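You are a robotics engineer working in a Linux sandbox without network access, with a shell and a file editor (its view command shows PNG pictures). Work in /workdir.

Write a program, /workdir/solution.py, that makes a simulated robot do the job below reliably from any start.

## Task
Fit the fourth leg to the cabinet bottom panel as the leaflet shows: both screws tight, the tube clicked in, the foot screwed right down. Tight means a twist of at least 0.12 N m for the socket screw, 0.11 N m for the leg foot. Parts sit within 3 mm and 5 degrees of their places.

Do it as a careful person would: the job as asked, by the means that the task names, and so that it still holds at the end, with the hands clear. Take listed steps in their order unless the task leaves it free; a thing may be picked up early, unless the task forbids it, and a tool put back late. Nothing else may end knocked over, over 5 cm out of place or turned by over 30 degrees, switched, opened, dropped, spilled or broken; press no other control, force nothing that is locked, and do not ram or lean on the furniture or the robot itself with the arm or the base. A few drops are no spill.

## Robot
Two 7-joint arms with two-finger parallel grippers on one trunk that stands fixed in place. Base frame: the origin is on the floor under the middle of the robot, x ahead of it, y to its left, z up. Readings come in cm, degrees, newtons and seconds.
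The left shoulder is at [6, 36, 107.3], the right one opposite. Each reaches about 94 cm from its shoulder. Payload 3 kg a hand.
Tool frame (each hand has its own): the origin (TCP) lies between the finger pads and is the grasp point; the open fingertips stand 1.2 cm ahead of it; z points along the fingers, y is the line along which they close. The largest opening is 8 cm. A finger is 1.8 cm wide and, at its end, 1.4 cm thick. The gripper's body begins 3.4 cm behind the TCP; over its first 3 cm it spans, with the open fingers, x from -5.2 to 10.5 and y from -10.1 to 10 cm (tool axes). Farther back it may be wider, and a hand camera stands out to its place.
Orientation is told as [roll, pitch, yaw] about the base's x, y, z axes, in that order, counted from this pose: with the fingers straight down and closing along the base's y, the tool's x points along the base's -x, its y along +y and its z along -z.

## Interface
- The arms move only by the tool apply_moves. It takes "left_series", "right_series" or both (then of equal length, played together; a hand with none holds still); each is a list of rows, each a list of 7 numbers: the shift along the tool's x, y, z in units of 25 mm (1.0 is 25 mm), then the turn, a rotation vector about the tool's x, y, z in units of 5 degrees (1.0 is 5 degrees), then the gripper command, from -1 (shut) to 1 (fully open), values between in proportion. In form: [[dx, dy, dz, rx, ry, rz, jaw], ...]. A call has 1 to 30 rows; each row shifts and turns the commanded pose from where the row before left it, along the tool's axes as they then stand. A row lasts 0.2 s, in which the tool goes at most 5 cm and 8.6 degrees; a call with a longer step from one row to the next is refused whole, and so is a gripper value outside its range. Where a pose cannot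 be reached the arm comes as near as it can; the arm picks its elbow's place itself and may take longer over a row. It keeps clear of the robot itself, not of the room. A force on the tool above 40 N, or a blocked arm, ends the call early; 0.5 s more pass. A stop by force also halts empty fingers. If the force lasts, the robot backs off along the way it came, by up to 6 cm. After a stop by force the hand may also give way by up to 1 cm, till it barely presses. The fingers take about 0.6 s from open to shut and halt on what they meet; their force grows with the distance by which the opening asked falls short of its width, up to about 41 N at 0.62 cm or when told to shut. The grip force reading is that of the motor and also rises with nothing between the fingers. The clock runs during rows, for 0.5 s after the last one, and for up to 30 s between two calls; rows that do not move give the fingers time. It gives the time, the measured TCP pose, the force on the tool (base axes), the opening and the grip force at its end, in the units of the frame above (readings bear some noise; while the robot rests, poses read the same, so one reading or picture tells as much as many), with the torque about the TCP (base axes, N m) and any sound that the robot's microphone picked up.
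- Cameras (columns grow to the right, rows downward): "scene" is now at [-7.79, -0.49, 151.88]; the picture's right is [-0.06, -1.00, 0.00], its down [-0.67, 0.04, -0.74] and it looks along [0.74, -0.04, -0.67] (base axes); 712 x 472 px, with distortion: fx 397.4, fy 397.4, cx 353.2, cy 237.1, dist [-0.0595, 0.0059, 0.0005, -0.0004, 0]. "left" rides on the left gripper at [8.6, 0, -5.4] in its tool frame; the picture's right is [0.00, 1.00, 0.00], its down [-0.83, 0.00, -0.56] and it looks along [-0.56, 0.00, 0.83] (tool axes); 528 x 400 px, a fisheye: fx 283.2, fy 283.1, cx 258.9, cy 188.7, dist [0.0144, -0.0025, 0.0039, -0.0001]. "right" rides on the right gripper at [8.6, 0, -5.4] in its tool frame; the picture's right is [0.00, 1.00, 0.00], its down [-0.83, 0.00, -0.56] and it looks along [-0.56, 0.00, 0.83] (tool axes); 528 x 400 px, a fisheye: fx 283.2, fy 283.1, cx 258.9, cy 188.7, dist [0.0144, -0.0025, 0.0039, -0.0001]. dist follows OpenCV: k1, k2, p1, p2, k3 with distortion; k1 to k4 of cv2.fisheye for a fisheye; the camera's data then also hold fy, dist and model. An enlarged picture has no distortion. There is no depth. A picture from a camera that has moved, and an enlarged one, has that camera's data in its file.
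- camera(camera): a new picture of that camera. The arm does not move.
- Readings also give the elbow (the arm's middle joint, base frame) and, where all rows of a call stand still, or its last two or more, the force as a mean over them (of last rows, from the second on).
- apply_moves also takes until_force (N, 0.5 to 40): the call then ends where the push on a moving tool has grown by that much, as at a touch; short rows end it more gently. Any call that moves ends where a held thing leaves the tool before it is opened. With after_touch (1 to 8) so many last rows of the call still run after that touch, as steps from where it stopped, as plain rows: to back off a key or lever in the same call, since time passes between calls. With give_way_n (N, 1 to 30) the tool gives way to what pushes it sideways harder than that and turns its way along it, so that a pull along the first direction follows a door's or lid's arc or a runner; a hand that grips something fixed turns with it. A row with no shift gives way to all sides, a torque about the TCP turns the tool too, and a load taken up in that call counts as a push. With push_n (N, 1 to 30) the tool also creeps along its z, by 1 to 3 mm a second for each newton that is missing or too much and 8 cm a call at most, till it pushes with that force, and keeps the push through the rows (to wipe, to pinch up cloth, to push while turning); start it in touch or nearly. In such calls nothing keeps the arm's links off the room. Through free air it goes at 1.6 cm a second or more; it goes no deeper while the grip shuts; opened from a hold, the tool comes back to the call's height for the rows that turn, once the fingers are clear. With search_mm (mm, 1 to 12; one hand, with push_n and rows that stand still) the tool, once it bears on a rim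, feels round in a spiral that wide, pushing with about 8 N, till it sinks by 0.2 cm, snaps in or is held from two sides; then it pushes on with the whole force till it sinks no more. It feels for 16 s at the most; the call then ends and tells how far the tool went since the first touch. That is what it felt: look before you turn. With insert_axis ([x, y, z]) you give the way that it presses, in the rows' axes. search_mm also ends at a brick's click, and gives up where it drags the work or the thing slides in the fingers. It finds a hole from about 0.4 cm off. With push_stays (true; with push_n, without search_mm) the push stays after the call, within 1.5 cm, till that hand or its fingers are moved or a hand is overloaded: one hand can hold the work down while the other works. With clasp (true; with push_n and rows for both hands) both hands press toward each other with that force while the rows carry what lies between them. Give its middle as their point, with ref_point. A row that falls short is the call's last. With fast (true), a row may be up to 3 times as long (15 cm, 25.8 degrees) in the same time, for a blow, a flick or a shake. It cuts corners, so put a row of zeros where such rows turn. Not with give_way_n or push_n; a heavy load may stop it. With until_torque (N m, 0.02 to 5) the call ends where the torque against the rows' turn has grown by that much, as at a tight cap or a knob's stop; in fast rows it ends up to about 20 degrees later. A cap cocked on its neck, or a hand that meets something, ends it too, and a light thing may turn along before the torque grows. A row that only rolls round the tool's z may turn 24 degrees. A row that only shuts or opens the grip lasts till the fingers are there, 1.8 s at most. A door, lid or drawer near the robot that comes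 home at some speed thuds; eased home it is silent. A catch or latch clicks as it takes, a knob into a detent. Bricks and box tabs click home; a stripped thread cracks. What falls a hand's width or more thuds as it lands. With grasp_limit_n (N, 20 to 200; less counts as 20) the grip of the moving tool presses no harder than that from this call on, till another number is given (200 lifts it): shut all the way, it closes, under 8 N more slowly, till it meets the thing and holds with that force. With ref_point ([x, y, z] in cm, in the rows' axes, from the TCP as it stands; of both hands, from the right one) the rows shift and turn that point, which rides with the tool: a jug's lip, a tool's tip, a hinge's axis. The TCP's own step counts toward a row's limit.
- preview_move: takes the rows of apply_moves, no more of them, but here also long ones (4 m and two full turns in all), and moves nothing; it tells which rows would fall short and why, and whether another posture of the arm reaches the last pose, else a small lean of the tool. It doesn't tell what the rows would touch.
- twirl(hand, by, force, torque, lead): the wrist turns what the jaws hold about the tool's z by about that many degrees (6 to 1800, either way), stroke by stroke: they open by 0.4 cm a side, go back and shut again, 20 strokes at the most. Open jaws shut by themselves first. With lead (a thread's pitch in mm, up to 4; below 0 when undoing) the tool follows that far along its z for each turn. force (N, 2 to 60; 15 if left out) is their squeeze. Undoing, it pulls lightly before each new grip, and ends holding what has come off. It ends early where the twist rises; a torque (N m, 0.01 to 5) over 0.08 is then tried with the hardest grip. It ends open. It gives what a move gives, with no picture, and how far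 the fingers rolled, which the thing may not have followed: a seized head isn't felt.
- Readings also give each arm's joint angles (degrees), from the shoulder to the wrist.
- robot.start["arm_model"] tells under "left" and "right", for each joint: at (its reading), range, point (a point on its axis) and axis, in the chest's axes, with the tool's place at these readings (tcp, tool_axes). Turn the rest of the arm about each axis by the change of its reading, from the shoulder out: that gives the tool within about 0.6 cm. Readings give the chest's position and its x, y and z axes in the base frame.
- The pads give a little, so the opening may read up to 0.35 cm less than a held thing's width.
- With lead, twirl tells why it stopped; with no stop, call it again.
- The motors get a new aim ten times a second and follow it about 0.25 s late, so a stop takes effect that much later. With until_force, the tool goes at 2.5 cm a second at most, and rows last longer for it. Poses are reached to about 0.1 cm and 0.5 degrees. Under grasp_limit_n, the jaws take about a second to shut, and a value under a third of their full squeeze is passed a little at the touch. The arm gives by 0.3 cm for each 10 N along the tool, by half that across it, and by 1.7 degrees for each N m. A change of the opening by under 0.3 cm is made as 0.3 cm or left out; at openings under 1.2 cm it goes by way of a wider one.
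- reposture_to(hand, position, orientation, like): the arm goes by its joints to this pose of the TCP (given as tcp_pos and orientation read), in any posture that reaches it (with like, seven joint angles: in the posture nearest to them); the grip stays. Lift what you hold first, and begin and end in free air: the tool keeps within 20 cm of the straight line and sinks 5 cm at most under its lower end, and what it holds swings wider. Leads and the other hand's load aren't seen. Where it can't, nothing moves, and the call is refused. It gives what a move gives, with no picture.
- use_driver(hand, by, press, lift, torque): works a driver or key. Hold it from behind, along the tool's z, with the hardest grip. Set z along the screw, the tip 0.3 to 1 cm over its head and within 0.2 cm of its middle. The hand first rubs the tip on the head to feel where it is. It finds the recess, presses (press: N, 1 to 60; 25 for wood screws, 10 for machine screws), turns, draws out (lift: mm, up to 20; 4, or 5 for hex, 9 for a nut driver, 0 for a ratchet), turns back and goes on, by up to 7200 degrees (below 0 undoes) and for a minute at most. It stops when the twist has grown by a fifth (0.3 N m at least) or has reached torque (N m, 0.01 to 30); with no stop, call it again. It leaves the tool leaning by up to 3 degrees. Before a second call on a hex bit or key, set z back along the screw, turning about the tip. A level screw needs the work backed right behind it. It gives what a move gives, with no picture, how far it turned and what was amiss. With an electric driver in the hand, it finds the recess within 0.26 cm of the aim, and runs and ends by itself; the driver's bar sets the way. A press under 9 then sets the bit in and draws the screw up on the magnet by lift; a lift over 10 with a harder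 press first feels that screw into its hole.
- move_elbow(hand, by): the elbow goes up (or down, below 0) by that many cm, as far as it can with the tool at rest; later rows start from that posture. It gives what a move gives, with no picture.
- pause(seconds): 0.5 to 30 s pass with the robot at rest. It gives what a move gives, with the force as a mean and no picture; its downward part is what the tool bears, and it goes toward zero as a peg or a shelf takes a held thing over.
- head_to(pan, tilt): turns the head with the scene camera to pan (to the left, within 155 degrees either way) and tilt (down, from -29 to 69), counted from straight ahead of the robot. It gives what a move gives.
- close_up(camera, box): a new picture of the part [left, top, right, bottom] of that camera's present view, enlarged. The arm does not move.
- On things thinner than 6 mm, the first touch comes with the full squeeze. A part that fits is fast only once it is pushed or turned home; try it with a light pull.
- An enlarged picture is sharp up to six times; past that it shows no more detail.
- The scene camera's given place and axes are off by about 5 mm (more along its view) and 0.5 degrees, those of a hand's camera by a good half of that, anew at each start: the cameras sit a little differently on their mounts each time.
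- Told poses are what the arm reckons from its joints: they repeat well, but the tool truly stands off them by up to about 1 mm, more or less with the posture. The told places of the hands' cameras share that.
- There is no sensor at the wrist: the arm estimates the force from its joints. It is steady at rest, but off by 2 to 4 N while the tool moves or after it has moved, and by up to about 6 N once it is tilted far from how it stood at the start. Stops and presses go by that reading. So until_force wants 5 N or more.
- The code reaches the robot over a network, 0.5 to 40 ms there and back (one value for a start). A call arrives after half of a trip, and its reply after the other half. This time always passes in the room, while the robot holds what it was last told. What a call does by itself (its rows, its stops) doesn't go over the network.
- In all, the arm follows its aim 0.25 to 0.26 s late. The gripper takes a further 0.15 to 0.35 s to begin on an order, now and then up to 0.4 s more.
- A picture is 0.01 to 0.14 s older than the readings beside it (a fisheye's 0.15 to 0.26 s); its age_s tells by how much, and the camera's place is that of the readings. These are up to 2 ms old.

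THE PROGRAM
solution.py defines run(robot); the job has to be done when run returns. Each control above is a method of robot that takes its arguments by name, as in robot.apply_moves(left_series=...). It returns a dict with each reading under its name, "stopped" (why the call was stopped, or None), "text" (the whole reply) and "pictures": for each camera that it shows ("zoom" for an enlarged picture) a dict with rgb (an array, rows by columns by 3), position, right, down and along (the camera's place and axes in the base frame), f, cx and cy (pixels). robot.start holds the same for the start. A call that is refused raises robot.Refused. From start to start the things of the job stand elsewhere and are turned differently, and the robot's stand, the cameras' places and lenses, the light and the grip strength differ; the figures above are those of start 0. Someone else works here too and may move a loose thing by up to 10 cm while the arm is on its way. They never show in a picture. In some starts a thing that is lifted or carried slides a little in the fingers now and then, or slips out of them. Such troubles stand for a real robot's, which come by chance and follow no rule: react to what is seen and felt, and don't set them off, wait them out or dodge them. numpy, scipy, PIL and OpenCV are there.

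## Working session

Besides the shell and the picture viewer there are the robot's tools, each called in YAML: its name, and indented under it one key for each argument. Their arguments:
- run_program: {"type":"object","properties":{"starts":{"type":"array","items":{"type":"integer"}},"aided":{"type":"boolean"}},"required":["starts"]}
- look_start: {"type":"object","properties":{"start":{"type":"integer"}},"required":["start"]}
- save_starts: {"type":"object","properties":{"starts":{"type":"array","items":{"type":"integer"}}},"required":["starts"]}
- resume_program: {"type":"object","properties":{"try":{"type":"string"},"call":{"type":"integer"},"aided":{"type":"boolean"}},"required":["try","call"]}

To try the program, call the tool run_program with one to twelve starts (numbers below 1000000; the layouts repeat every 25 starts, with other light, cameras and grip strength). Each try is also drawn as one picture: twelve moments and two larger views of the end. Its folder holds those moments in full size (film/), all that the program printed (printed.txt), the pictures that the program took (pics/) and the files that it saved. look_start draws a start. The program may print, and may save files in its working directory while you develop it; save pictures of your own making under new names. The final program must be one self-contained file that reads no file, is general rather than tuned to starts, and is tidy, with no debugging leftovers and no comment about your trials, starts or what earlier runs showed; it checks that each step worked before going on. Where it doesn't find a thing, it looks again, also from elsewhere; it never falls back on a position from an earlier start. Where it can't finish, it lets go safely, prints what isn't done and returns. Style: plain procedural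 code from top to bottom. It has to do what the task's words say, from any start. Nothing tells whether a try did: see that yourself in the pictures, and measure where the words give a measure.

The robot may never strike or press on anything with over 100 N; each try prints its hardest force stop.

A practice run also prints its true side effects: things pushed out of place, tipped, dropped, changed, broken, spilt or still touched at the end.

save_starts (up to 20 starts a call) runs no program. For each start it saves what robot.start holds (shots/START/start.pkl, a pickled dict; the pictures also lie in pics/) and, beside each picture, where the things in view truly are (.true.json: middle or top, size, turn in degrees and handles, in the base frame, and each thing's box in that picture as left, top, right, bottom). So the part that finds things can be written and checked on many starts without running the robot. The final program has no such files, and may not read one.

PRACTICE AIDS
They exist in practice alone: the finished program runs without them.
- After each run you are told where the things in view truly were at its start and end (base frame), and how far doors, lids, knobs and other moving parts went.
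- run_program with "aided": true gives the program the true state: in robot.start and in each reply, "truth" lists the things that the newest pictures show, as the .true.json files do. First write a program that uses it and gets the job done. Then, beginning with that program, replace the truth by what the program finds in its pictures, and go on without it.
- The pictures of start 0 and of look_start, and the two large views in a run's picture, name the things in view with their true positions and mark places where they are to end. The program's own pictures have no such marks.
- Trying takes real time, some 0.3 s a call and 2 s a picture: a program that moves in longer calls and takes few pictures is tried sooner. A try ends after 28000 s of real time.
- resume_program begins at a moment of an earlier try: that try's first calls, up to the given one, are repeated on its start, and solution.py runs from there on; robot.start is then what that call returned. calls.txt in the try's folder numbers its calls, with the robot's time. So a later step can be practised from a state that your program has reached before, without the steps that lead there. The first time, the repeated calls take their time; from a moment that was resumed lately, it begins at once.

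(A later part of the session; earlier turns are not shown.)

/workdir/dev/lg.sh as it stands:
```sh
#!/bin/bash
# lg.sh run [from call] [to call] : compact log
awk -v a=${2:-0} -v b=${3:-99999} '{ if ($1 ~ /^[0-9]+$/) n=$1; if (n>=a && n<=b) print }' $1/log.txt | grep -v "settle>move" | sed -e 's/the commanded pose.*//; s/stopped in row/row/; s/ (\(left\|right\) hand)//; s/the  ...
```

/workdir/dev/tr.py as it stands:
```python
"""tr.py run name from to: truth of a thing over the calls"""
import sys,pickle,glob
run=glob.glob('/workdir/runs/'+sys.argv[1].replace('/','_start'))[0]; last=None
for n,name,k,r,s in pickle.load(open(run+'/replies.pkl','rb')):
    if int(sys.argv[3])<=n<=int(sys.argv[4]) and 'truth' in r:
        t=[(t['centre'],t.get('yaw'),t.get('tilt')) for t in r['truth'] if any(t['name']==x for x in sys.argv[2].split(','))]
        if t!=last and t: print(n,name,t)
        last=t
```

View /workdir/my/a.png

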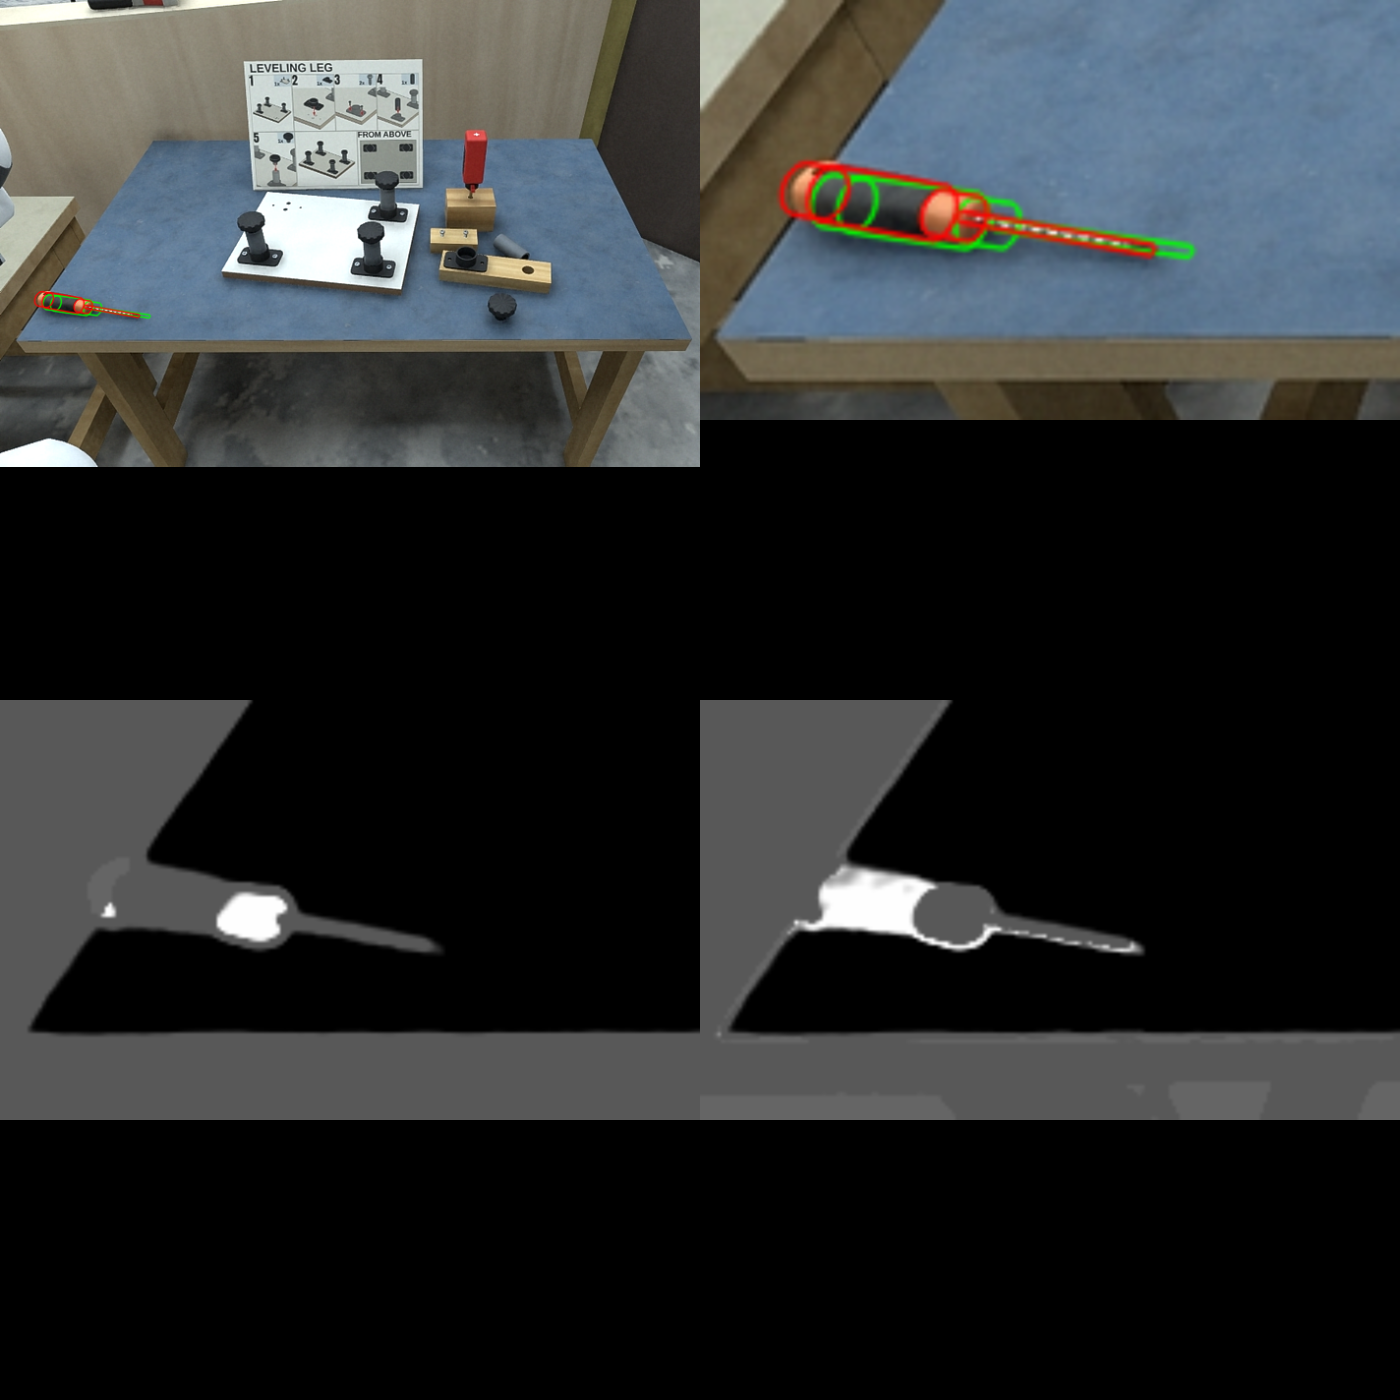

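```bash
cd /workdir; W=160 dev/lg.sh runs/068_start229 240 415 | grep -v "outline share\|look close_up\|seen parts\|seen screw\|seen tool" | head -170; python3 dev/tr.py 068/229 "leg tube" 240 400 | awk 'NR%2==1' | head -50
```

```text
241 t338 return_driver>go>travel R [ 88.51 -14.09 98.33] [ 0 -62 1] F[-1 -1 -4] w4.19 j[ 14 -106 16 102]
244 t343 return_driver>touch_down>move R [ 88.56 -14.01 92.56] [ 0 -62 1] F[ 0 0 -2] w4.19 j[ 13 -116 16 111]
245 t344 return_driver>touch_down>move R [ 88.62 -14.03 92.72] [ 0 -62 1] F[ 0 -1 -4] w4.19 j[ 14 -114 16 110]
246 t346 return_driver>move R [ 88.56 -13.99 89.23] [ 0 -62 1] F[ 0 -1 4] w4.19 j[ 13 -119 16 114]
247 t348 return_driver>release>set_opening R [ 88.56 -13.98 89.23] [ 0 -62 1] F[ 0 -1 2] w7.99 j[ 13 -119 16 114]
248 t350 return_driver>release>move R [ 83.18 -14.01 91.8 ] [ 0 -62 1] F[ 2 -1 -1] w7.99 j[ 28 -130 26 119]
250 t354 return_driver>park>travel R [ 40.04 -54.96 103.99] [0 0 1] F[ 2 0 -1] w7.99 j[ 32 18 58 -45]
251 t356 return_driver>park>reposture reposture_to R [ 40.02 -55.04 103.96] [0 0 1] F[ 2 -2 2] w7.99 j[ 0 0 56 -30]
#STEP click the tube in call 251
253 t359 face_tube>go_to_any>travel R [ 82.7 -29.83 84.37] [ 9 -25 32] F[ 0 -1 -1] w7.99 j[ 16 17 32 -49]
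 # seen tube err [0.31 0.38 0. ] tilt 90.0/90 yaw -11.1
 # tube end 0.868
 # tube end 0.760
259 t392 lift>take>travel R [ 84.25 -27.02 85.96] [ 0 0 42] F[ 2 -3 -2] w5.21 j[ 2 -1 65 -35]
 # seen tube err [0.08 0.18 0. ] tilt 90.0/90 yaw -11.8
263 t397 lift>take>travel R [ 84.1 -27.17 85.86] [ 0 0 41] F[ 1 -1 0] w5.21 j[ 2 -1 65 -34]
267 t401 take>grip>move R [ 84.03 -27.12 75.79] [ 0 0 41] F[2 0 1] w5.21 j[ 2 -2 59 -34]
268 t403 take>grip>set_opening R [ 83.98 -27.11 75.83] [ 0 0 41] F[2 0 0] w3.23 j[ 2 -2 59 -34]
269 t405 lift>take>lift_off R [ 79.24 -27.11 79.84] [ 0 0 41] F[ 2 -1 -1] w0.0 j[ 2 -2 50 -33] |stopped: row 6: the held thing left the tool; 
 #! Trouble: the tube slipped out of the right hand
270 t406 recover>move R [ 79.27 -27.1 84.82] [ 0 0 41] F[ 2 -1 -2] w0.0 j[ 2 -2 54 -33]
272 t410 survey>park>travel R [ 40.03 -54.97 103.99] [ 0 0 41] F[ 1 0 -1] w0.0 j[-12 -6 56 -66]
275 t415 face_tube>go_to_any>travel R [ 78.83 -28.45 84.16] [ 10 -25 33] F[ 2 -2 0] w0.0 j[ 6 35 31 -61]
 # seen tube err [0.15 0.27 0. ] tilt 90.0/90 yaw -89.9
 # tube end 0.896
 # tube end 0.803
281 t448 lift>take>travel R [ 80.38 -26.56 85.83] [ 0 0 44] F[ 2 -1 0] w5.21 j[-10 10 57 -42]
 # seen tube err [0.04 0.17 0. ] tilt 90.0/90 yaw -90.0
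285 t452 lift>take>travel R [ 80.26 -26.67 85.81] [ 0 0 44] F[ 2 -1 0] w5.21 j[-10 10 56 -42]
287 t456 take>grip>move R [ 80.29 -26.65 75.9 ] [ 0 0 44] F[1 0 1] w5.21 j[ -9 10 50 -42]
288 t457 take>grip>set_opening R [ 80.3 -26.63 75.98] [ 0 0 44] F[1 0 0] w3.23 j[ -9 10 50 -42]
289 t459 lift>take>lift_off R [ 79.3 -26.64 79.94] [ 0 0 44] F[ 3 -2 -1] w3.23 j[-11 11 50 -42]
291 t462 set_down>go_over>travel R [ 81.9 -32.41 77.91] [ 0 0 135] F[ 2 1 -1] w3.23 j[ 6 -7 53 -129]
292 t464 carry>set_down>move R [ 81.94 -32.44 75.99] [ 0 0 135] F[ 1 -1 0] w3.23 j[ 6 -7 52 -129] |stopped: row 7: TOUCH; 
293 t465 set_down>release>set_opening R [ 81.94 -32.44 75.99] [ 0 0 135] F[ 1 -1 0] w5.21 j[ 6 -7 52 -129]
294 t467 set_down>release>move R [ 81.95 -32.45 81.99] [ 0 0 135] F[2 1 0] w5.21 j[ 7 -7 56 -129]
296 t468 take_anyhow>take>travel R [ 76.13 -26.78 85.27] [ -1 20 135] F[ 1 -1 -1] w5.21 j[ -5 -24 33 -106]
 # seen tube err [-0.26 0.16 0. ] tilt 90.0/90 yaw 89.4
300 t470 take_anyhow>take>travel R [ 76.41 -26.41 85.29] [ 0 20 134] F[ 0 -2 -1] w5.21 j[ -6 -24 34 -105]
302 t473 take>grip>move R [ 78.77 -29.04 75.82] [ 0 20 134] F[2 1 0] w5.21 j[ -6 -24 29 -105]
303 t475 take>grip>set_opening R [ 78.76 -29.04 75.81] [ 0 20 134] F[2 1 0] w3.2 j[ -6 -24 29 -105]
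304 t476 take>lift_off>move R [ 78.75 -29.05 79.77] [ 0 20 134] F[ 2 -1 -2] w3.2 j[ -5 -24 32 -106]
306 t483 pass_to_left>hand_over>travel R [75.18 3.6 96.31] [ 0 51 -66] F[ 0 -2 0] w3.2 j[-4 55 84 73]
307 t485 pass_to_left>hand_over>travel R [75.93 7.99 82.41] [ 1 55 -89] F[ 1 -2 -1] w3.2 j[-1 72 52 68]
311 t492 pass_to_left>hand_over>travel L [76. 17.52 88.66] [ 0 55 90] F[ 2 -2 0] w5.18 j[19 51 58 61]
313 t495 hand_over>grip>move L [76.02 11.74 84.86] [ 0 55 90] F[ 2 -3 -1] w5.18 j[20 52 52 61]
314 t497 hand_over>grip>set_opening L [76. 11.75 84.88] [ 0 55 90] F[ 4 -1 -2] w3.2 j[20 52 52 61]
315 t498 hand_over>release>set_opening R [76.04 8.04 82.37] [ 0 55 -90] F[2 0 0] w5.21 j[-1 72 52 69]
316 t500 hand_over>release>move R [76. 2.32 86.36] [ 0 55 -90] F[ 2 -1 -2] w5.21 j[-4 74 56 65]
318 t503 hand_over>park>travel R [ 39.98 -54.86 104.28] [ 0 0 -90] F[ 3 -1 -1] w5.21 j[-29 -16 58 74]
320 t506 sight_seat>go_to_any>travel L [80.65 18.83 87.83] [ 0 0 45] F[ 0 -2 0] w3.2 j[-2 1 61 57]
 # seat [77.19 15.39 75.9 ] -82.57 socket err [-0.01 -0.01 0.05] tilt 0.0/0 yaw 0.4
324 t509 show_load>go_to_any>travel L [82.96 26.38 85.13] [ 0 0 60] F[ 0 -2 -1] w3.2 j[-5 5 61 65]
 # load [-0.33 -0. 1.69] [-0.06 0. -1. ] tube err [-0.16 -0.25 0.31] tilt 3.3/8 yaw -14.8
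328 t511 lower_into>go_over>travel L [77. 15.08 86.41] [ 0 -3 48] F[ 0 -2 0] w3.2 j[-4 0 53 65]
331 t518 click_tube>lower_into>move L [76.84 15.02 82.34] [ 0 -4 48] F[ 0 -1 1] w3.2 j[-4 0 49 65] |stopped: row 22: TOUCH; 
332 t522 click_tube>press_home L [76.82 15.02 82.28] [ 0 -4 48] F[-1 -2 3] w3.2 j[-4 0 49 66] |stopped: row 18: TOUCH; 
333 t525 click_tube>move L [76.89 15.13 87.13] [ 0 -4 47] F[ 0 -1 -1] w3.2 j[-4 0 53 65]
 #! Trouble: the tube did not click in
334 t526 recover>move L [76.94 15.11 92.14] [ 0 -4 47] F[ 0 -2 0] w3.2 j[-4 0 58 65]
336 t531 set_down>go_over>travel L [59.87 -4.87 81.38] [ 0 -3 0] F[ 1 -2 0] w3.2 j[ 6 -10 38 44]
337 t533 stand_tube_down>set_down>move L [59.89 -4.85 79.87] [ 0 -3 0] F[ 1 -2 1] w3.2 j[ 6 -10 37 44] |stopped: row 6: TOUCH; 
338 t534 set_down>release>set_opening L [59.89 -4.85 79.87] [ 0 -3 0] F[ 0 -2 0] w5.21 j[ 6 -10 37 44]
339 t535 set_down>release>move L [59.49 -4.79 85.83] [ 0 -4 0] F[ 0 -3 0] w5.21 j[ 7 -10 41 44]
341 t540 take>park>travel L [ 40.2 54.98 104.02] [0 0 0] F[ 0 -1 0] w5.21 j[-21 -12 57 -20]
343 t543 take_anyhow>take>travel R [ 60.32 -13.65 85.09] [ 0 60 -90] F[ 1 -2 0] w5.21 j[-19 87 68 35]
 # seen tube err [ 0.02 -0.03 0.05] tilt 180.0/0 yaw 3.0
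347 t545 take_anyhow>take>travel R [ 60.81 -13.64 85.15] [ 0 60 -87] F[ 0 -1 -1] w5.21 j[-19 84 70 35]
349 t548 take>grip>move R [60.33 -5.02 80.21] [ 0 60 -87] F[ 1 -3 -1] w5.21 j[-14 93 64 34]
350 t550 take>grip>set_opening R [60.33 -5.02 80.22] [ -1 60 -88] F[ 1 -4 -1] w3.2 j[-14 93 64 35]
351 t552 take_anyhow>take>lift_off R [66.63 -1.17 84.14] [ -1 60 -88] F[ 0 -2 -3] w3.2 j[-14 89 64 46]
353 t559 pass_to_left>hand_over>travel R [ 76.07 -15.71 85.39] [ -1 -60 90] F[ 2 -2 0] w3.2 j[ 21 54 57 -124]
356 t564 pass_to_left>hand_over>travel L [75.9 -5.74 91.06] [ 0 -60 -90] F[ 1 -3 -1] w5.21 j[ -10 82 61 -114]
360 t570 hand_over>grip>move L [ 75.91 -11.87 87.35] [ 0 -60 -90] F[ 1 -2 2] w5.21 j[ -8 81 56 -110]
361 t572 hand_over>grip>set_opening L [ 75.96 -11.9 87.34] [ 0 -60 -90] F[ 0 -2 2] w3.23 j[ -8 81 57 -110]
362 t573 hand_over>release>set_opening R [ 76. -15.82 85.23] [ 0 -60 90] F[ 1 -1 -1] w5.21 j[ 21 54 58 -124]
363 t574 hand_over>release>move R [ 75.99 -21.82 88.73] [ 0 -60 90] F[ 2 -1 0] w5.21 j[ 20 52 64 -123]
365 t578 hand_over>park>travel R [ 40.07 -55. 104.14] [ 0 0 90] F[ 2 -1 -1] w5.21 j[ 2 1 56 -120]
367 t580 sight_seat>go_to_any>travel L [77.31 10.41 87.73] [ 0 0 -90] F[ 1 -1 -1] w3.23 j[-43 40 67 -87]
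 # seat [77.15 15.42 75.9 ] -82.55 socket err [-0.05 -0.08 0.05] tilt 0.0/0 yaw 0.4
371 t583 show_load>go_to_any>travel L [83.01 30.84 85.27] [ 0 0 -61] F[ 0 -2 -1] w3.23 j[-44 44 67 -74]
 # load [ 0.02 -0.03 1.92] [-0.01 -0. -1. ] tube err [-0.02 -0.1 -0. ] tilt 0.8/179 yaw -0.7
375 t586 lower_into>go_over>travel L [77.14 15.51 86.64] [ 0 0 -59] F[ 1 -1 -1] w3.23 j[-47 44 65 -63]
378 t592 click_tube>lower_into>move L [77.25 15.42 82.05] [ 0 0 -59] F[ 0 -2 4] w3.23 j[-44 46 61 -63]
379 t596 click_tube>press_home L [77.29 15.4 82.03] [ 0 -1 -59] F[ 0 -2 2] w3.23 j[-44 45 60 -63] |stopped: row 16: TOUCH; 
380 t598 click_tube>move L [77.22 15.42 86.88] [ 0 0 -59] F[ 0 -2 -1] w3.23 j[-45 42 64 -62]
 #! Trouble: the tube did not click in
381 t600 recover>move L [77.19 15.45 91.88] [ 0 0 -59] F[ 0 -2 0] w3.23 j[-48 41 69 -62]
383 t603 survey>park>travel L [67.9 54.98 96.84] [ 0 0 -59] F[ 0 -2 0] w3.23 j[-59 37 63 -98]
386 t611 set_down>go_over>travel L [68.27 55.29 81.65] [ 0 0 -77] F[ 0 -2 0] w3.23 j[ -44 45 49 -120]
387 t613 empty_hands>set_down>move L [68.27 55.2 80.59] [ 0 0 -77] F[ 1 -1 1] w3.2 j[ -43 46 48 -120] |stopped: row 5: TOUCH; 
388 t614 set_down>release>set_opening L [68.26 55.2 80.58] [ 0 0 -77] F[ 1 -2 1] w5.21 j[ -43 46 48 -120]
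389 t615 set_down>release>move L [68.31 55.25 86.58] [ 0 0 -77] F[1 0 0] w5.21 j[ -47 40 53 -118]
391 t619 face_tube>go_to_any>travel L [67.17 53.53 89.92] [ 12 -25 3] F[ 0 -2 1] w5.21 j[-56 70 21 -55]
 # seen tube err [ 0.03 -0.01 0.05] tilt 180.0/180 yaw 4.3
 # tube end 0.653
 # tube end 0.931
397 t633 inspect>go_to_any>travel L [68.29 55.38 89.73] [0 0 0] F[-1 -2 0] w5.21 j[-59 48 60 -45]
 # seen tube err [-0.1 -0.03 0.05] tilt 180.0/180 yaw 22.2
 #! Trouble: no hand can move the tube
400 t636 recover>move L [68.33 55.36 94.69] [0 0 0] F[-1 0 0] w5.21 j[-62 44 63 -43]
402 t638 survey>park>travel L [ 40.02 55.07 104.07] [0 0 0] F[ 1 -1 0] w5.21 j[-127 37 67 -59]
403 t642 survey>park>reposture reposture_to L [ 39.98 55.02 104.07] [0 0 0] F[ 0 -2 0] w5.21 j[-30 -17 58 -15]
 # after tube err [-0.1 -0.03 0.05] tilt 180.0/180 yaw 22.2 [([68.3, 55.4, 77.7], 180)]
406 t645 face_tube>go_to_any>travel L [67.07 53.65 89.88] [ 12 -24 3] F[-1 -2 1] w5.21 j[-24 9 6 -13]
 # seen tube err [ 0.01 -0.05 0.05] tilt 180.0/180 yaw 33.5
 # tube end 0.698
 # tube end 0.932
412 t658 inspect>go_to_any>travel L [68.26 55.29 89.86] [0 0 0] F[ 1 -1 -1] w5.21 j[-16 11 48 -24]
 # seen tube err [-0.15 -0.08 0.05] tilt 180.0/180 yaw 37.4
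 #! Trouble: no hand can move the tube
415 t661 recover>move L [68.31 55.4 94.87] [0 0 0] F[ 1 -1 0] w5.21 j[-17 9 53 -23]
240 preview_move [([85.7, -25.8, 75.7], -127.0, 90)]
269 apply_moves [([81.9, -25.2, 75.7], 134.0, 90)]
291 apply_moves [([80.5, -30.9, 77.6], -136.0, 90)]
293 apply_moves [([80.7, -30.8, 75.7], -135.0, 90)]
304 apply_moves [([80.6, -30.8, 79.6], -133.0, 90)]
306 apply_moves [([74.2, 5.8, 97.0], -33.0, 67)]
308 apply_moves [([75.9, 10.5, 83.1], -59.0, 63)]
314 apply_moves [([76.0, 10.4, 83.2], -59.0, 63)]
320 apply_moves [([81.1, 19.3, 85.8], -120.0, 8)]
328 apply_moves [([77.5, 15.7, 84.4], -117.0, 5)]
330 apply_moves [([77.4, 15.7, 82.9], -118.0, 5)]
332 apply_moves [([77.4, 15.6, 80.3], -117.0, 4)]
334 apply_moves [([77.4, 15.7, 90.1], -117.0, 5)]
337 apply_moves [([60.7, -4.8, 77.9], -165.0, 5)]
350 apply_moves [([60.3, -4.8, 77.8], -165.0, 0)]
353 apply_moves [([76.1, -13.4, 86.5], -6.0, 120)]
355 preview_move [([76.0, -13.5, 86.4], -6.0, 120)]
364 preview_move [([76.0, -13.6, 86.4], -6.0, 120)]
366 preview_move [([76.0, -13.5, 86.3], -6.0, 120)]
371 apply_moves [([83.0, 30.9, 83.4], 17.0, 179)]
375 apply_moves [([77.1, 15.6, 84.7], 19.0, 180)]
377 apply_moves [([77.2, 15.5, 83.3], 19.0, 180)]
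379 apply_moves [([77.3, 15.5, 80.1], 18.0, 180)]
381 apply_moves [([77.1, 15.5, 90.0], 18.0, 180)]
384 close_up [([67.8, 55.1, 94.9], 18.0, 180)]
387 apply_moves [([68.3, 55.4, 77.8], -2.0, 180)]
```

```bash
cd /workdir; W=175 dev/lg.sh runs/068_start225 70 345 | grep -v "outline share\|look close_up\|seen parts\|seen foot\|seen tool\|seen tube" | awk 'NR<22 || NR>95' | head -150
```

```text
70 t78 take>park>travel L [ 39.91 55.03 103.86] [ 0 0 -82] F[ 2 -1 0] w6.74 j[ 15 8 56 -118]
71 t80 take>park>reposture reposture_to L [ 39.93 55.03 104.02] [ 0 0 -82] F[-1 0 2] w6.74 j[-31 -18 58 -97]
73 t84 lift>take>travel R [ 74.31 -18.01 86.28] [ 0 0 -59] F[-2 0 0] w6.19 j[ 1 -1 50 75]
 # seen screw block err [-0.05 0.03 0. ] tilt 0.0/0 yaw -0.1
77 t86 lift>take>travel R [ 74.32 -18.03 86.29] [ 0 0 -59] F[-1 0 0] w6.19 j[ 1 -1 50 74]
81 t90 take>grip>move R [ 74.28 -18.07 76.3 ] [ 0 0 -59] F[-1 0 -1] w6.19 j[ 1 -1 42 74]
82 t92 take>grip>set_opening R [ 74.28 -18.04 76.3 ] [ 0 0 -59] F[-1 0 -1] w4.99 j[ 1 -1 42 74]
83 t93 take>lift_off>move R [ 74.39 -18.07 80.28] [ 0 0 -59] F[-2 2 -3] w5.04 j[ 1 -1 45 74]
85 t93 set_down>go_over>travel R [ 74.31 -18.08 80.79] [ 0 0 -59] F[-2 2 -3] w0.22 j[ 1 -1 45 74] |stopped: row 1: the held thing left the tool; 
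 #! Trouble: the screw block slipped out of the right hand
86 t95 recover>move R [ 74.29 -18.1 85.76] [ 0 0 -59] F[ 0 0 -2] w0.0 j[ 0 0 49 74]
88 t98 survey>park>travel R [ 39.98 -54.97 103.91] [ 0 0 -59] F[ 0 0 -2] w0.0 j[-18 -9 56 38]
91 t103 lift>take>travel R [ 74.03 -21.31 86.23] [ 0 0 -65] F[-2 1 -1] w6.22 j[ 0 0 49 78]
 # seen screw block err [-0.08 0.01 0. ] tilt 0.0/0 yaw 0.6
95 t105 lift>take>travel R [ 74.27 -21.76 86.28] [ 0 0 -64] F[-2 0 -1] w6.22 j[ 0 0 48 76]
98 t109 take>grip>move R [ 74.25 -21.82 76.31] [ 0 0 -64] F[-1 0 0] w6.22 j[ 0 0 40 76]
99 t111 take>grip>set_opening R [ 74.26 -21.83 76.35] [ 0 0 -64] F[0 0 0] w4.99 j[ 0 0 40 76]
100 t112 take>lift_off>move R [ 74.28 -21.88 80.25] [ 0 0 -64] F[-1 1 -3] w4.99 j[ 0 1 43 76]
102 t114 set_down>go_over>travel R [65.12 -7.01 78.31] [ 0 0 -25] F[ 0 -1 -2] w4.99 j[ 7 -8 37 57]
103 t116 carry>set_down>move R [65.08 -7.12 76.34] [ 0 0 -25] F[-1 1 -2] w4.99 j[ 7 -8 35 56] |stopped: row 7: TOUCH; 
104 t117 set_down>release>set_opening R [65.08 -7.13 76.34] [ 0 0 -25] F[-1 1 -1] w6.19 j[ 7 -8 35 56]
 # spot 0.05 [76.87 14.59 76.64] -178 screw err [ 1.14 0.96 -0.08] tilt 80.0/0 yaw 55.6 [([74.7, 13.6, 76.9], 0), ([69.0, -23.3, 75.0], 180)]
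230 t251 find_fallen_screw>go_to_any>travel L [57.8 8.4 94.02] [ 0 0 -75] F[ 0 1 -1] w3.1 j[ -2 1 46 -48]
 # spot 0.0 [([74.7, 13.6, 76.9], 0), ([69.0, -23.3, 75.0], 180)]
234 t254 find_fallen_screw>go_to_any>travel L [61.88 -5.58 93.98] [ 0 0 -75] F[-1 2 1] w3.1 j[ -1 0 57 -38]
 # spot 0.03 [75.62 6.12 76.64] -179 screw err [-0.11 -7.5 -0.08] tilt 80.0/0 yaw 55.1 [([74.7, 13.6, 76.9], 0), ([69.0, -23.3, 75.0], 180)]
238 t258 find_fallen_screw>go_to_any>travel L [63.93 -6.59 93.95] [ 0 0 15] F[-1 2 1] w3.1 j[-14 11 60 46]
 # spot 0.10 [ 61.36 -20.35 74.24] -85 screw err [-7.55 1.92 -0.58] tilt 80.0/180 yaw 51.0 [([74.7, 13.6, 76.9], 0), ([69.0, -23.3, 75.0], 180)]
242 t262 find_fallen_screw>go_to_any>travel L [57.95 8.3 94.04] [ 0 0 15] F[-1 0 0] w3.1 j[-20 8 46 38]
 # spot 0.0 [([74.7, 13.6, 76.9], 0), ([69.0, -23.3, 75.0], 180)]
246 t264 find_fallen_screw>go_to_any>travel L [57.79 8.54 93.97] [ 0 0 15] F[-1 0 0] w3.1 j[-20 8 46 38]
 # spot 0.0 [([74.7, 13.6, 76.9], 0), ([69.0, -23.3, 75.0], 180)]
250 t267 find_fallen_screw>go_to_any>travel L [61.79 -5.66 94.07] [ 0 0 15] F[-1 2 0] w3.1 j[-15 10 57 46]
 # spot 0.0 [([74.7, 13.6, 76.9], 0), ([69.0, -23.3, 75.0], 180)]
254 t269 find_fallen_screw>go_to_any>travel L [64. -6.55 94.06] [ 0 0 15] F[-2 2 1] w3.1 j[-14 11 60 46]
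 # spot 0.15 [57.93 -2. 74.24] 62 screw err [-16.28 -14.7 -2.48] tilt 80.0/0 yaw -64.5 [([74.7, 13.6, 76.9], 0), ([69.0, -23.3, 75.0], 180)]
258 t272 find_fallen_screw>go_to_any>travel L [57.76 8.4 93.98] [ 0 0 15] F[-1 0 1] w3.1 j[-20 8 46 38]
 # spot 0.0 [([74.7, 13.6, 76.9], 0), ([69.0, -23.3, 75.0], 180)]
262 t274 find_fallen_screw>go_to_any>travel L [57.9 8.46 94.01] [ 0 0 15] F[-2 1 0] w3.1 j[-20 8 46 37]
 # spot 0.0 [([74.7, 13.6, 76.9], 0), ([69.0, -23.3, 75.0], 180)]
266 t276 find_fallen_screw>go_to_any>travel L [61.82 -5.69 93.93] [ 1 0 15] F[-2 2 0] w3.1 j[-15 10 58 46]
 # spot 0.19 [ 61.37 -19.73 74.24] -94 screw err [-7.7 2.54 -0.58] tilt 80.0/180 yaw 42.2 [([74.7, 13.6, 76.9], 0), ([69.0, -23.3, 75.0], 180)]
270 t283 find_fallen_screw>go_to_any>travel L [64.01 -6.5 93.98] [ 0 0 -165] F[-1 1 0] w3.1 j[ 14 -10 59 -123]
 # spot 0.79 [ 68.71 -24.98 74.24] 81 screw err [-0.13 -0.66 -0.58] tilt 80.0/180 yaw 37.3 [([74.7, 13.6, 76.9], 0), ([69.0, -23.3, 75.0], 180)]
274 t286 find_fallen_screw>go_to_any>travel L [ 64.19 -21.37 82.29] [ 0 15 150] F[ 0 1 -1] w3.1 j[ 18 -27 44 -152]
 # spot 0 [([74.7, 13.6, 76.9], 0), ([69.0, -23.3, 75.0], 180)]
278 t290 find_fallen_screw>go_to_any>travel L [57.79 8.36 93.86] [ 0 0 180] F[-1 -1 0] w3.1 j[ 20 -8 46 -147]
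 # spot 0.18 [59.78 -1.65 74.24] -21 screw err [-13.95 -15.61 -2.48] tilt 80.0/0 yaw 33.2 [([74.7, 13.6, 76.9], 0), ([69.0, -23.3, 75.0], 180)]
282 t292 find_fallen_screw>go_to_any>travel L [57.89 8.47 93.97] [ 0 0 -180] F[-1 0 -1] w3.1 j[ 20 -8 47 -147]
 # spot 0 [([74.7, 13.6, 76.9], 0), ([69.0, -23.3, 75.0], 180)]
286 t294 find_fallen_screw>go_to_any>travel L [61.75 -5.63 94.02] [ 0 0 180] F[0 1 0] w3.1 j[ 20 -14 57 -136]
 # spot 0.10 [ 62.01 -14.21 74.24] -153 screw err [-7.91 8.62 -0.58] tilt 80.0/180 yaw -17.3 [([74.7, 13.6, 76.9], 0), ([69.0, -23.3, 75.0], 180)]
290 t297 find_fallen_screw>go_to_any>travel L [63.96 15.43 94.14] [ 0 0 -135] F[-1 0 -1] w3.1 j[ 9 -4 48 -112]
 # spot 0.0 [([74.7, 13.6, 76.9], 0), ([69.0, -23.3, 75.0], 180)]
294 t302 find_fallen_screw>go_to_any>travel L [ 62.73 -23.4 93.39] [ 0 -15 -75] F[ 0 -1 -1] w3.1 j[ 7 2 54 -31]
 # spot 0.18 [ 85.5 -25.51 74.24] 91 screw err [16.49 -1.18 -0.58] tilt 80.0/180 yaw 46.5 [([74.7, 13.6, 76.9], 0), ([69.0, -23.3, 75.0], 180)]
298 t306 find_fallen_screw>go_to_any>travel L [48.02 3.39 94. ] [ 0 0 -75] F[0 1 0] w3.1 j[ 3 0 43 -37]
 # spot 0.0 [([74.7, 13.6, 76.9], 0), ([69.0, -23.3, 75.0], 180)]
302 t310 find_fallen_screw>go_to_any>travel L [ 47.94 -16.54 94.12] [ 0 0 -75] F[0 1 0] w3.1 j[ 5 -3 53 -22]
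 # spot 0.0 [([74.7, 13.6, 76.9], 0), ([69.0, -23.3, 75.0], 180)]
306 t313 find_fallen_screw>go_to_any>travel L [75.9 3.5 94.01] [ 0 0 -75] F[-1 0 0] w3.1 j[ 2 -1 68 -50]
 # spot 0.0 [([74.7, 13.6, 76.9], 0), ([69.0, -23.3, 75.0], 180)]
310 t316 find_fallen_screw>go_to_any>travel L [ 72.37 -12.86 93.31] [ 0 -15 -44] F[0 0 1] w3.1 j[ -1 3 51 -10]
 # spot 0.21 [ 69.01 -23.83 76.1 ] 0 screw err [ 0.01 -0.53 0.05] tilt 180.0/180 yaw -44.0 [([74.7, 13.6, 76.9], 0), ([69.0, -23.3, 75.0], 180)]
314 t322 find_fallen_screw>go_to_any>travel L [ 64.43 -21.26 83. ] [ 0 15 150] F[1 0 1] w3.1 j[ 17 -26 44 -153]
 # spot 0.90 [ 68.92 -23.3 76.1 ] -0 screw err [-0.08 -0. 0.05] tilt 180.0/180 yaw -44.1 [([74.7, 13.6, 76.9], 0), ([69.0, -23.3, 75.0], 180)]
318 t329 take>park>travel L [ 39.95 54.82 104.19] [ 0 0 -110] F[ 0 0 -1] w3.1 j[ -15 -8 57 -132]
320 t332 tip_over_screw>take>travel R [ 71.47 -23.28 85.47] [ 0 15 0] F[-1 0 -1] w3.1 j[ 3 1 68 10]
322 t335 take>grip>move R [ 69.02 -23.28 76.25] [ 0 15 0] F[1 0 0] w3.1 j[ 3 1 56 10]
323 t337 take>grip>move R [ 68.93 -23.3 75.83] [ 0 15 0] F[1 0 1] w3.1 j[ 3 1 56 10]
324 t338 take>grip>set_opening R [ 68.93 -23.3 75.83] [ 0 15 0] F[1 0 1] w0.38 j[ 3 1 56 10]
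325 t340 take>lift_off>move R [ 68.87 -23.32 77.8 ] [ 0 15 0] F[-1 1 0] w0.38 j[ 3 1 57 10]
 #! Trouble: the right hand finds no place to go to
326 t341 recover>move R [ 68.88 -23.33 82.74] [ 0 15 0] F[1 1 0] w0.38 j[ 3 1 61 10]
 #! Trouble: the right hand cannot take the screw to its place
327 t346 recover>move R [ 68.97 -23.33 87.85] [ 0 15 0] F[-2 1 -2] w0.38 j[ 3 1 66 10]
 #! Trouble: the right hand cannot take the screw to its place
328 t351 recover>move R [ 69.01 -23.34 92.9 ] [ 0 15 0] F[-1 1 -2] w0.38 j[ 3 1 72 11]
330 t353 survey>park>travel R [ 67.36 -48.57 92.71] [ 0 15 0] F[-1 1 0] w0.38 j[ -4 -1 70 -11]
333 t358 set_down>go_over>travel R [ 67.8 -47.58 79.08] [0 0 0] F[-2 1 -3] w0.38 j[ -2 2 34 -12]
334 t360 empty_hands>set_down>move R [ 67.88 -47.64 75.98] [0 0 0] F[0 1 1] w0.38 j[ -2 3 31 -12]
335 t361 set_down>release>set_opening R [ 67.79 -47.59 75.95] [0 0 0] F[0 0 1] w1.9 j[ -2 3 31 -12]
336 t362 set_down>release>move R [ 67.75 -47.61 81.92] [0 0 0] F[-1 0 -2] w1.9 j[ -2 2 36 -12]
338 t365 take>park>travel R [ 40.01 -55.02 103.91] [0 0 0] F[ 0 1 -1] w1.9 j[-10 -5 56 -25]
340 t369 take_screw>take>travel L [59.53 -4.28 88.6 ] [ 0 0 -26] F[-1 0 0] w3.1 j[ 16 -12 49 19]
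 # seen screw block err [-0.1 -0.04 0. ] tilt 0.0/0 yaw 0.1
344 t373 find_fallen_screw>go_to_any>travel L [ 67.71 -18.9 93.46] [ 0 -15 -75] F[ 0 1 -1] w3.1 j[ 27 -17 57 -29]
```

```bash
cd /workdir; W=150 dev/lg.sh runs/068_start225 104 228 | grep -v "outline share\|look close_up\|seen parts\|seen foot\|seen tool\|seen tube" | head -90; python3 dev/tr.py 068/225 "socket screw" 80 228 | head -30
```

```text
104 t117 set_down>release>set_opening R [65.08 -7.13 76.34] [ 0 0 -25] F[-1 1 -1] w6.19 j[ 7 -8 35 56]
105 t118 set_down>release>move R [65.04 -7.19 82.33] [ 0 0 -25] F[ 0 0 -2] w6.19 j[ 8 -7 40 56]
107 t122 take>park>travel R [ 40.05 -54.99 103.76] [ 0 0 -25] F[ 0 1 -1] w6.19 j[-15 -8 56 2]
109 t126 take_screw>take>travel L [64.02 -6.66 88.72] [ 0 0 -25] F[-2 0 0] w3.14 j[ 1 -1 54 12]
 # seen screw block err [-0.11 -0.05 0. ] tilt 0.0/0 yaw 0.3
113 t129 find_fallen_screw>go_to_any>travel L [61.86 -5.67 93.97] [ 0 0 -75] F[-1 1 -1] w3.14 j[ 9 -6 56 -35]
 # spot 0.42 [59.56 -4.55 77.24] -71 screw err [-0.01 -0.12 0.02] tilt 80.0/76 yaw -88.9 [([59.9, -5.4, 77.4], 76), ([69.0, -23.3, 75.0], 180)]
117 t132 find_fallen_screw>go_to_any>travel L [60.6 -8.4 86.37] [ 0 0 -75] F[0 2 1] w3.14 j[ 8 -7 50 -32]
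 # spot 0.53 [59.47 -4.46 77.24] -69 screw err [-0.06 -0.02 0.02] tilt 80.0/76 yaw -87.3 [([59.9, -5.4, 77.4], 76), ([69.0, -23.3, 75.0], 180)]
121 t141 lift>take>travel L [60.04 -6.09 88.35] [ 0 0 -69] F[0 0 1] w3.14 j[ 8 -6 49 -28]
 # spot 0.56 [59.49 -4.46 77.24] -69 screw err [-0.04 -0.03 0.02] tilt 80.0/76 yaw -87.1 [([59.9, -5.4, 77.4], 76), ([69.0, -23.3, 75.0], 180)]
125 t146 lift>take>travel L [60.13 -6.11 88.47] [ 0 0 -69] F[-1 0 0] w3.14 j[ 8 -6 50 -28]
127 t149 take>grip>move L [60.11 -6.05 78.84] [ 0 0 -69] F[-1 2 2] w3.14 j[ 7 -8 41 -27]
128 t151 take>grip>move L [60.11 -6.16 78.44] [ 0 0 -69] F[0 1 1] w3.14 j[ 7 -8 41 -27]
129 t152 take>grip>set_opening L [60.12 -6.16 78.45] [ 0 0 -69] F[0 1 1] w0.98 j[ 7 -8 41 -27]
130 t153 take>lift_off>move L [60.08 -6.09 82.39] [ 0 0 -69] F[ 0 1 -1] w0.98 j[ 7 -7 44 -27]
132 t155 set_down>go_over>travel L [57.81 7.83 78.02] [ 0 0 -90] F[-1 -1 0] w0.98 j[ 10 -12 29 -53]
133 t157 carry>set_down>move L [57.86 7.72 75.39] [ 0 0 -90] F[-1 1 3] w0.98 j[ 9 -13 26 -52] |stopped: row 8: TOUCH; 
134 t159 set_down>release>set_opening L [57.87 7.82 75.42] [ 0 0 -90] F[-1 0 3] w1.87 j[ 9 -13 26 -52]
135 t160 set_down>release>move L [57.77 7.76 81.32] [ 0 0 -90] F[ 0 1 -1] w1.87 j[ 12 -11 32 -54]
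137 t161 find_fallen_screw>go_to_any>travel L [57.79 8.43 94.02] [ 0 0 -90] F[ 0 1 -1] w1.87 j[ 15 -6 46 -58]
 # spot 0.49 [57.84 9.46 74.24] -90 screw err [-0.07 -0.17 0.02] tilt 80.0/80 yaw -87.5 [([57.9, 8.6, 74.4], 80), ([69.0, -23.3, 75.0], 180)]
141 t164 find_fallen_screw>go_to_any>travel L [57.83 5.49 83.51] [ 0 0 -90] F[0 2 1] w1.87 j[ 13 -12 36 -52]
 # spot 0.50 [57.82 9.63 74.24] -90 screw err [-0.07 -0. 0.02] tilt 80.0/80 yaw -86.8 [([57.9, 8.6, 74.4], 80), ([69.0, -23.3, 75.0], 180)]
145 t168 stand_fallen_screw>take>travel L [57.97 1.52 83.34] [ 0 38 -89] F[-1 2 0] w3.07 j[ 2 -30 78 -34]
 # spot 0.50 [57.86 9.66 74.24] -90 screw err [-0.04 0.02 0.02] tilt 80.0/80 yaw -87.2 [([57.9, 8.6, 74.4], 80), ([69.0, -23.3, 75.0], 180)]
149 t170 stand_fallen_screw>take>travel L [57.74 1.39 83.3 ] [ 0 38 -90] F[0 3 0] w3.07 j[ 2 -30 78 -34]
151 t173 take>grip>move L [57.85 7.37 75.85] [ 0 38 -90] F[-2 1 4] w3.07 j[ 0 -33 67 -32]
152 t175 take>grip>move L [57.87 7.67 75.49] [ 0 38 -90] F[-2 2 2] w3.07 j[ 0 -33 66 -32]
153 t177 take>grip>set_opening L [57.86 7.66 75.5 ] [ 0 38 -90] F[-2 2 2] w0.98 j[ 0 -33 66 -32]
154 t178 take>lift_off>move L [57.87 7.68 79.44] [ 0 38 -90] F[-1 2 -1] w0.98 j[ 1 -33 68 -33]
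156 t181 show_load>go_to_any>travel L [82.03 25.81 80.36] [ 0 0 -90] F[0 1 0] w0.98 j[ 10 -11 56 -77]
 # load [0.95 0.02 2.1 ] [-0.69 -0.01 -0.72] screw err [-0.04 0.09 0.07] tilt 44.1/42 yaw -77.1
160 t185 sight_stand>go_to_any>travel L [ 64.06 -12.76 86.08] [ 0 0 -90] F[-1 2 0] w0.98 j[ 15 -14 59 -44]
164 t188 lower_into>go_over>travel L [63.68 -5.92 80.94] [ 0 -44 -70] F[ 0 -1 1] w0.98 j[ 45 6 -4 -64]
166 t190 stand_fallen_screw>lower_into>move L [63.81 -5.97 79.16] [ -1 -44 -70] F[0 0 3] w0.98 j[ 44 5 -4 -65] |stopped: row 4: TOUCH; 
167 t191 stand_fallen_screw>lower_into>move L [63.82 -5.98 79.44] [ -1 -44 -70] F[0 0 0] w0.98 j[ 44 6 -4 -65]
169 t194 stand_fallen_screw>lower_into>move L [63.65 -5.97 79.17] [ 0 -44 -71] F[1 0 2] w0.98 j[ 44 5 -5 -65] |stopped: row 5: TOUCH; 
170 t194 stand_fallen_screw>lower_into>move L [63.62 -5.97 79.38] [ 0 -44 -71] F[ 1 -1 1] w0.98 j[ 44 5 -4 -65]
173 t197 stand_fallen_screw>lower_into>move L [63.78 -6.06 79.16] [ -1 -44 -70] F[1 0 1] w0.98 j[ 44 5 -4 -65] |stopped: row 6: TOUCH; 
174 t198 stand_fallen_screw>lower_into>move L [63.78 -6.11 79.46] [ 0 -43 -70] F[ 0 -1 0] w0.98 j[ 44 5 -4 -64]
176 t200 stand_fallen_screw>lower_into>move L [63.79 -5.92 79.14] [ 0 -44 -71] F[0 0 2] w0.98 j[ 44 5 -4 -65] |stopped: row 5: TOUCH; 
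177 t201 stand_fallen_screw>lower_into>move L [63.77 -5.94 79.45] [ 0 -44 -71] F[ 1 0 -1] w0.98 j[ 44 5 -4 -65]
179 t203 stand_fallen_screw>lower_into>move L [63.74 -5.97 79.14] [ -1 -44 -70] F[1 1 1] w0.98 j[ 44 5 -4 -64] |stopped: row 4: TOUCH; 
180 t204 stand_fallen_screw>lower_into>move L [63.72 -6.01 79.44] [ -1 -44 -70] F[ 1 0 -1] w0.98 j[ 44 5 -4 -64]
182 t207 stand_fallen_screw>lower_into>move L [63.69 -5.81 78.41] [ 0 -44 -71] F[1 1 2] w0.98 j[ 44 4 -5 -65] |stopped: row 11: TOUCH; 
183 t209 stand_fallen_screw>release>set_opening L [63.69 -5.81 78.41] [ 0 -44 -71] F[1 1 2] w1.87 j[ 44 4 -5 -65]
184 t210 stand_fallen_screw>release>move L [62.25 -1.93 82.7 ] [ 0 -44 -71] F[ 1 -2 -1] w1.87 j[ 49 4 -5 -65]
186 t212 take_screw>take>travel L [64.08 -6.7 88.72] [ 0 0 -26] F[0 1 0] w3.07 j[-10 9 55 6]
 # seen screw block err [-0.07 -0.05 0. ] tilt 0.0/0 yaw 0.3
 # screw screw err [ 0.04 -0.05 0.05] tilt 0.0/0 yaw -29.9
190 t214 take_screw>take>travel L [64.2 -6.81 88.75] [ 0 0 -26] F[-1 2 -1] w3.07 j[-10 8 54 6]
192 t217 take>grip>move L [64.21 -6.72 79.15] [ 0 0 -26] F[-1 1 1] w3.07 j[-8 9 47 6]
193 t219 take>grip>move L [64.02 -6.79 78.69] [ 0 0 -26] F[1 2 2] w3.07 j[-8 9 46 6]
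194 t220 take>grip>set_opening L [64.06 -6.77 78.68] [ 0 0 -26] F[1 1 1] w1.01 j[-8 9 46 6]
195 t222 take>lift_off>move L [64.04 -6.74 82.71] [ 0 0 -26] F[ 0 1 -1] w1.01 j[-10 10 49 5]
197 t223 sight_seat>go_to_any>travel L [77.57 5.76 86.95] [ 0 0 -60] F[-1 1 1] w1.01 j[ -5 4 64 -38]
 # seat [75.1 10.27 75.9 ] -81.99 socket err [-0.1 -0.03 0.05] tilt 0.0/0 yaw 0.0
201 t227 show_load>go_to_any>travel L [82.23 25.78 80.45] [ 0 0 -90] F[0 1 1] w1.01 j[ -2 2 56 -83]
 # load [-0.01 0.06 2.46] [ 0. -0.02 -1. ] screw err [-0.03 -0.11 -0.02] tilt 1.1/2 yaw -30.1
205 t230 lower_into>go_over>travel L [74.56 13.63 80.74] [ -1 0 -82] F[0 0 0] w1.01 j[ -1 2 49 -66]
207 t232 set_screws>lower_into>move L [74.58 13.54 78.29] [ -1 0 -82] F[0 0 2] w1.01 j[ -1 2 48 -65] |stopped: row 7: TOUCH; 
208 t234 set_screws>feel_screw>set_opening L [74.59 13.53 78.3 ] [ -1 0 -82] F[0 0 2] w2.21 j[ -2 2 48 -65]
209 t234 set_screws>feel_screw>move L [74.67 13.59 78.25] [ 0 0 -82] F[0 1 1] w2.21 j[ -2 2 46 -65]
210 t236 set_screws>feel_screw>set_opening L [74.62 13.55 78.28] [ 0 0 -82] F[-4 2 2] w1.01 j[ -2 2 46 -65]
211 t237 set_screws>feel_screw>set_opening L [74.63 13.55 78.29] [ 0 0 -82] F[0 1 1] w2.21 j[ -2 2 46 -65]
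212 t238 set_screws>feel_screw>move L [74.7 13.56 84.31] [ 0 0 -82] F[-2 1 -2] w2.21 j[ -1 1 50 -64]
 # felt True
214 t240 take_screw>take>travel L [59.49 -4.41 88.79] [ 0 0 -25] F[-1 0 0] w3.1 j[-9 6 48 8]
 # seen screw block err [-0.08 -0.02 0. ] tilt 0.0/0 yaw 0.3
218 t244 find_fallen_screw>go_to_any>travel L [63.98 -6.57 94.01] [ 0 0 -75] F[-1 1 0] w3.1 j[ -1 1 60 -40]
 # spot 0.21 [58.52 1.36 76.1 ] 0 screw err [-16.18 -12.24 -1.85] tilt 180.0/0 yaw 54.0 [([74.7, 13.6, 76.9], 0), ([69.0, -23.3, 75.0], 180)]
222 t246 find_fallen_screw>go_to_any>travel L [59.29 -1.51 84.08] [ 0 0 -75] F[0 1 0] w3.1 j[ -1 0 41 -40]
 # spot 0 [([74.7, 13.6, 76.9], 0), ([69.0, -23.3, 75.0], 180)]
226 t249 find_fallen_screw>go_to_any>travel L [57.87 8.53 93.91] [ 0 0 -75] F[-1 0 -1] w3.1 j[ -2 1 45 -48]
 # spot 0.05 [76.87 14.59 76.64] -178 screw err [ 1.14 0.96 -0.08] tilt 80.0/0 yaw 55.6 [([74.7, 13.6, 76.9], 0), ([69.0, -23.3, 75.0], 180)]
80 apply_moves [([73.1, -15.9, 77.2], 121.0, 0), ([75.7, -20.2, 77.2], 121.0, 0)]
82 apply_moves [([73.0, -16.0, 77.3], 121.0, 1), ([75.6, -20.2, 77.3], 121.0, 2)]
83 apply_moves [([71.9, -16.7, 78.3], 122.0, 15), ([73.9, -21.3, 78.3], 119.0, 50)]
84 preview_move [([71.3, -17.1, 77.8], 151.0, 68), ([71.2, -22.6, 77.7], 140.0, 107)]
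85 apply_moves [([71.5, -17.3, 77.4], 158.0, 76), ([69.0, -23.3, 75.0], -136.0, 180)]
99 apply_moves [([71.4, -17.3, 77.4], 159.0, 77), ([69.0, -23.3, 75.0], -136.0, 180)]
100 apply_moves [([71.4, -17.3, 81.3], 159.0, 77), ([69.0, -23.3, 75.0], -136.0, 180)]
102 apply_moves [([60.0, -5.3, 79.3], -162.0, 76), ([69.0, -23.3, 75.0], -136.0, 180)]
103 apply_moves [([59.9, -5.4, 77.4], -162.0, 76), ([69.0, -23.3, 75.0], -136.0, 180)]
129 apply_moves [([59.9, -5.4, 77.4], -163.0, 78), ([69.0, -23.3, 75.0], -136.0, 180)]
130 apply_moves [([59.9, -5.3, 81.4], -163.0, 78), ([69.0, -23.3, 75.0], -136.0, 180)]
132 apply_moves [([57.9, 8.7, 77.0], 177.0, 78), ([69.0, -23.3, 75.0], -136.0, 180)]
133 apply_moves [([57.9, 8.5, 74.4], 178.0, 81), ([69.0, -23.3, 75.0], -136.0, 180)]
134 apply_moves [([57.9, 8.6, 74.4], 177.0, 80), ([69.0, -23.3, 75.0], -136.0, 180)]
153 apply_moves [([58.0, 8.7, 74.4], 176.0, 80), ([69.0, -23.3, 75.0], -136.0, 180)]
154 apply_moves [([58.0, 8.7, 78.4], 176.0, 80), ([69.0, -23.3, 75.0], -136.0, 180)]
156 apply_moves [([82.1, 26.0, 78.9], 168.0, 42), ([69.0, -23.3, 75.0], -136.0, 180)]
157 pause [([82.1, 25.9, 78.9], 168.0, 42), ([69.0, -23.3, 75.0], -136.0, 180)]
160 apply_moves [([64.1, -12.6, 84.6], 168.0, 42), ([69.0, -23.3, 75.0], -136.0, 180)]
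161 pause [([64.2, -12.6, 84.6], 168.0, 42), ([69.0, -23.3, 75.0], -136.0, 180)]
164 apply_moves [([64.1, -6.8, 79.8], -176.0, 2), ([69.0, -23.3, 75.0], -136.0, 180)]
165 apply_moves [([64.2, -6.9, 78.4], -176.0, 2), ([69.0, -23.3, 75.0], -136.0, 180)]
166 apply_moves [([64.2, -6.9, 78.0], -176.0, 2), ([69.0, -23.3, 75.0], -136.0, 180)]
167 apply_moves [([64.2, -6.9, 78.3], -176.0, 2), ([69.0, -23.3, 75.0], -136.0, 180)]
168 apply_moves [([64.1, -6.9, 78.3], -176.0, 2), ([69.0, -23.3, 75.0], -136.0, 180)]
169 apply_moves [([64.1, -6.9, 78.0], -176.0, 2), ([69.0, -23.3, 75.0], -136.0, 180)]
170 apply_moves [([64.1, -6.9, 78.3], -176.0, 2), ([69.0, -23.3, 75.0], -136.0, 180)]
171 apply_moves [([64.3, -6.9, 78.4], -176.0, 1), ([69.0, -23.3, 75.0], -136.0, 180)]
172 apply_moves [([64.2, -7.0, 78.4], -176.0, 1), ([69.0, -23.3, 75.0], -136.0, 180)]
173 apply_moves [([64.2, -7.0, 78.0], -176.0, 1), ([69.0, -23.3, 75.0], -136.0, 180)]
```

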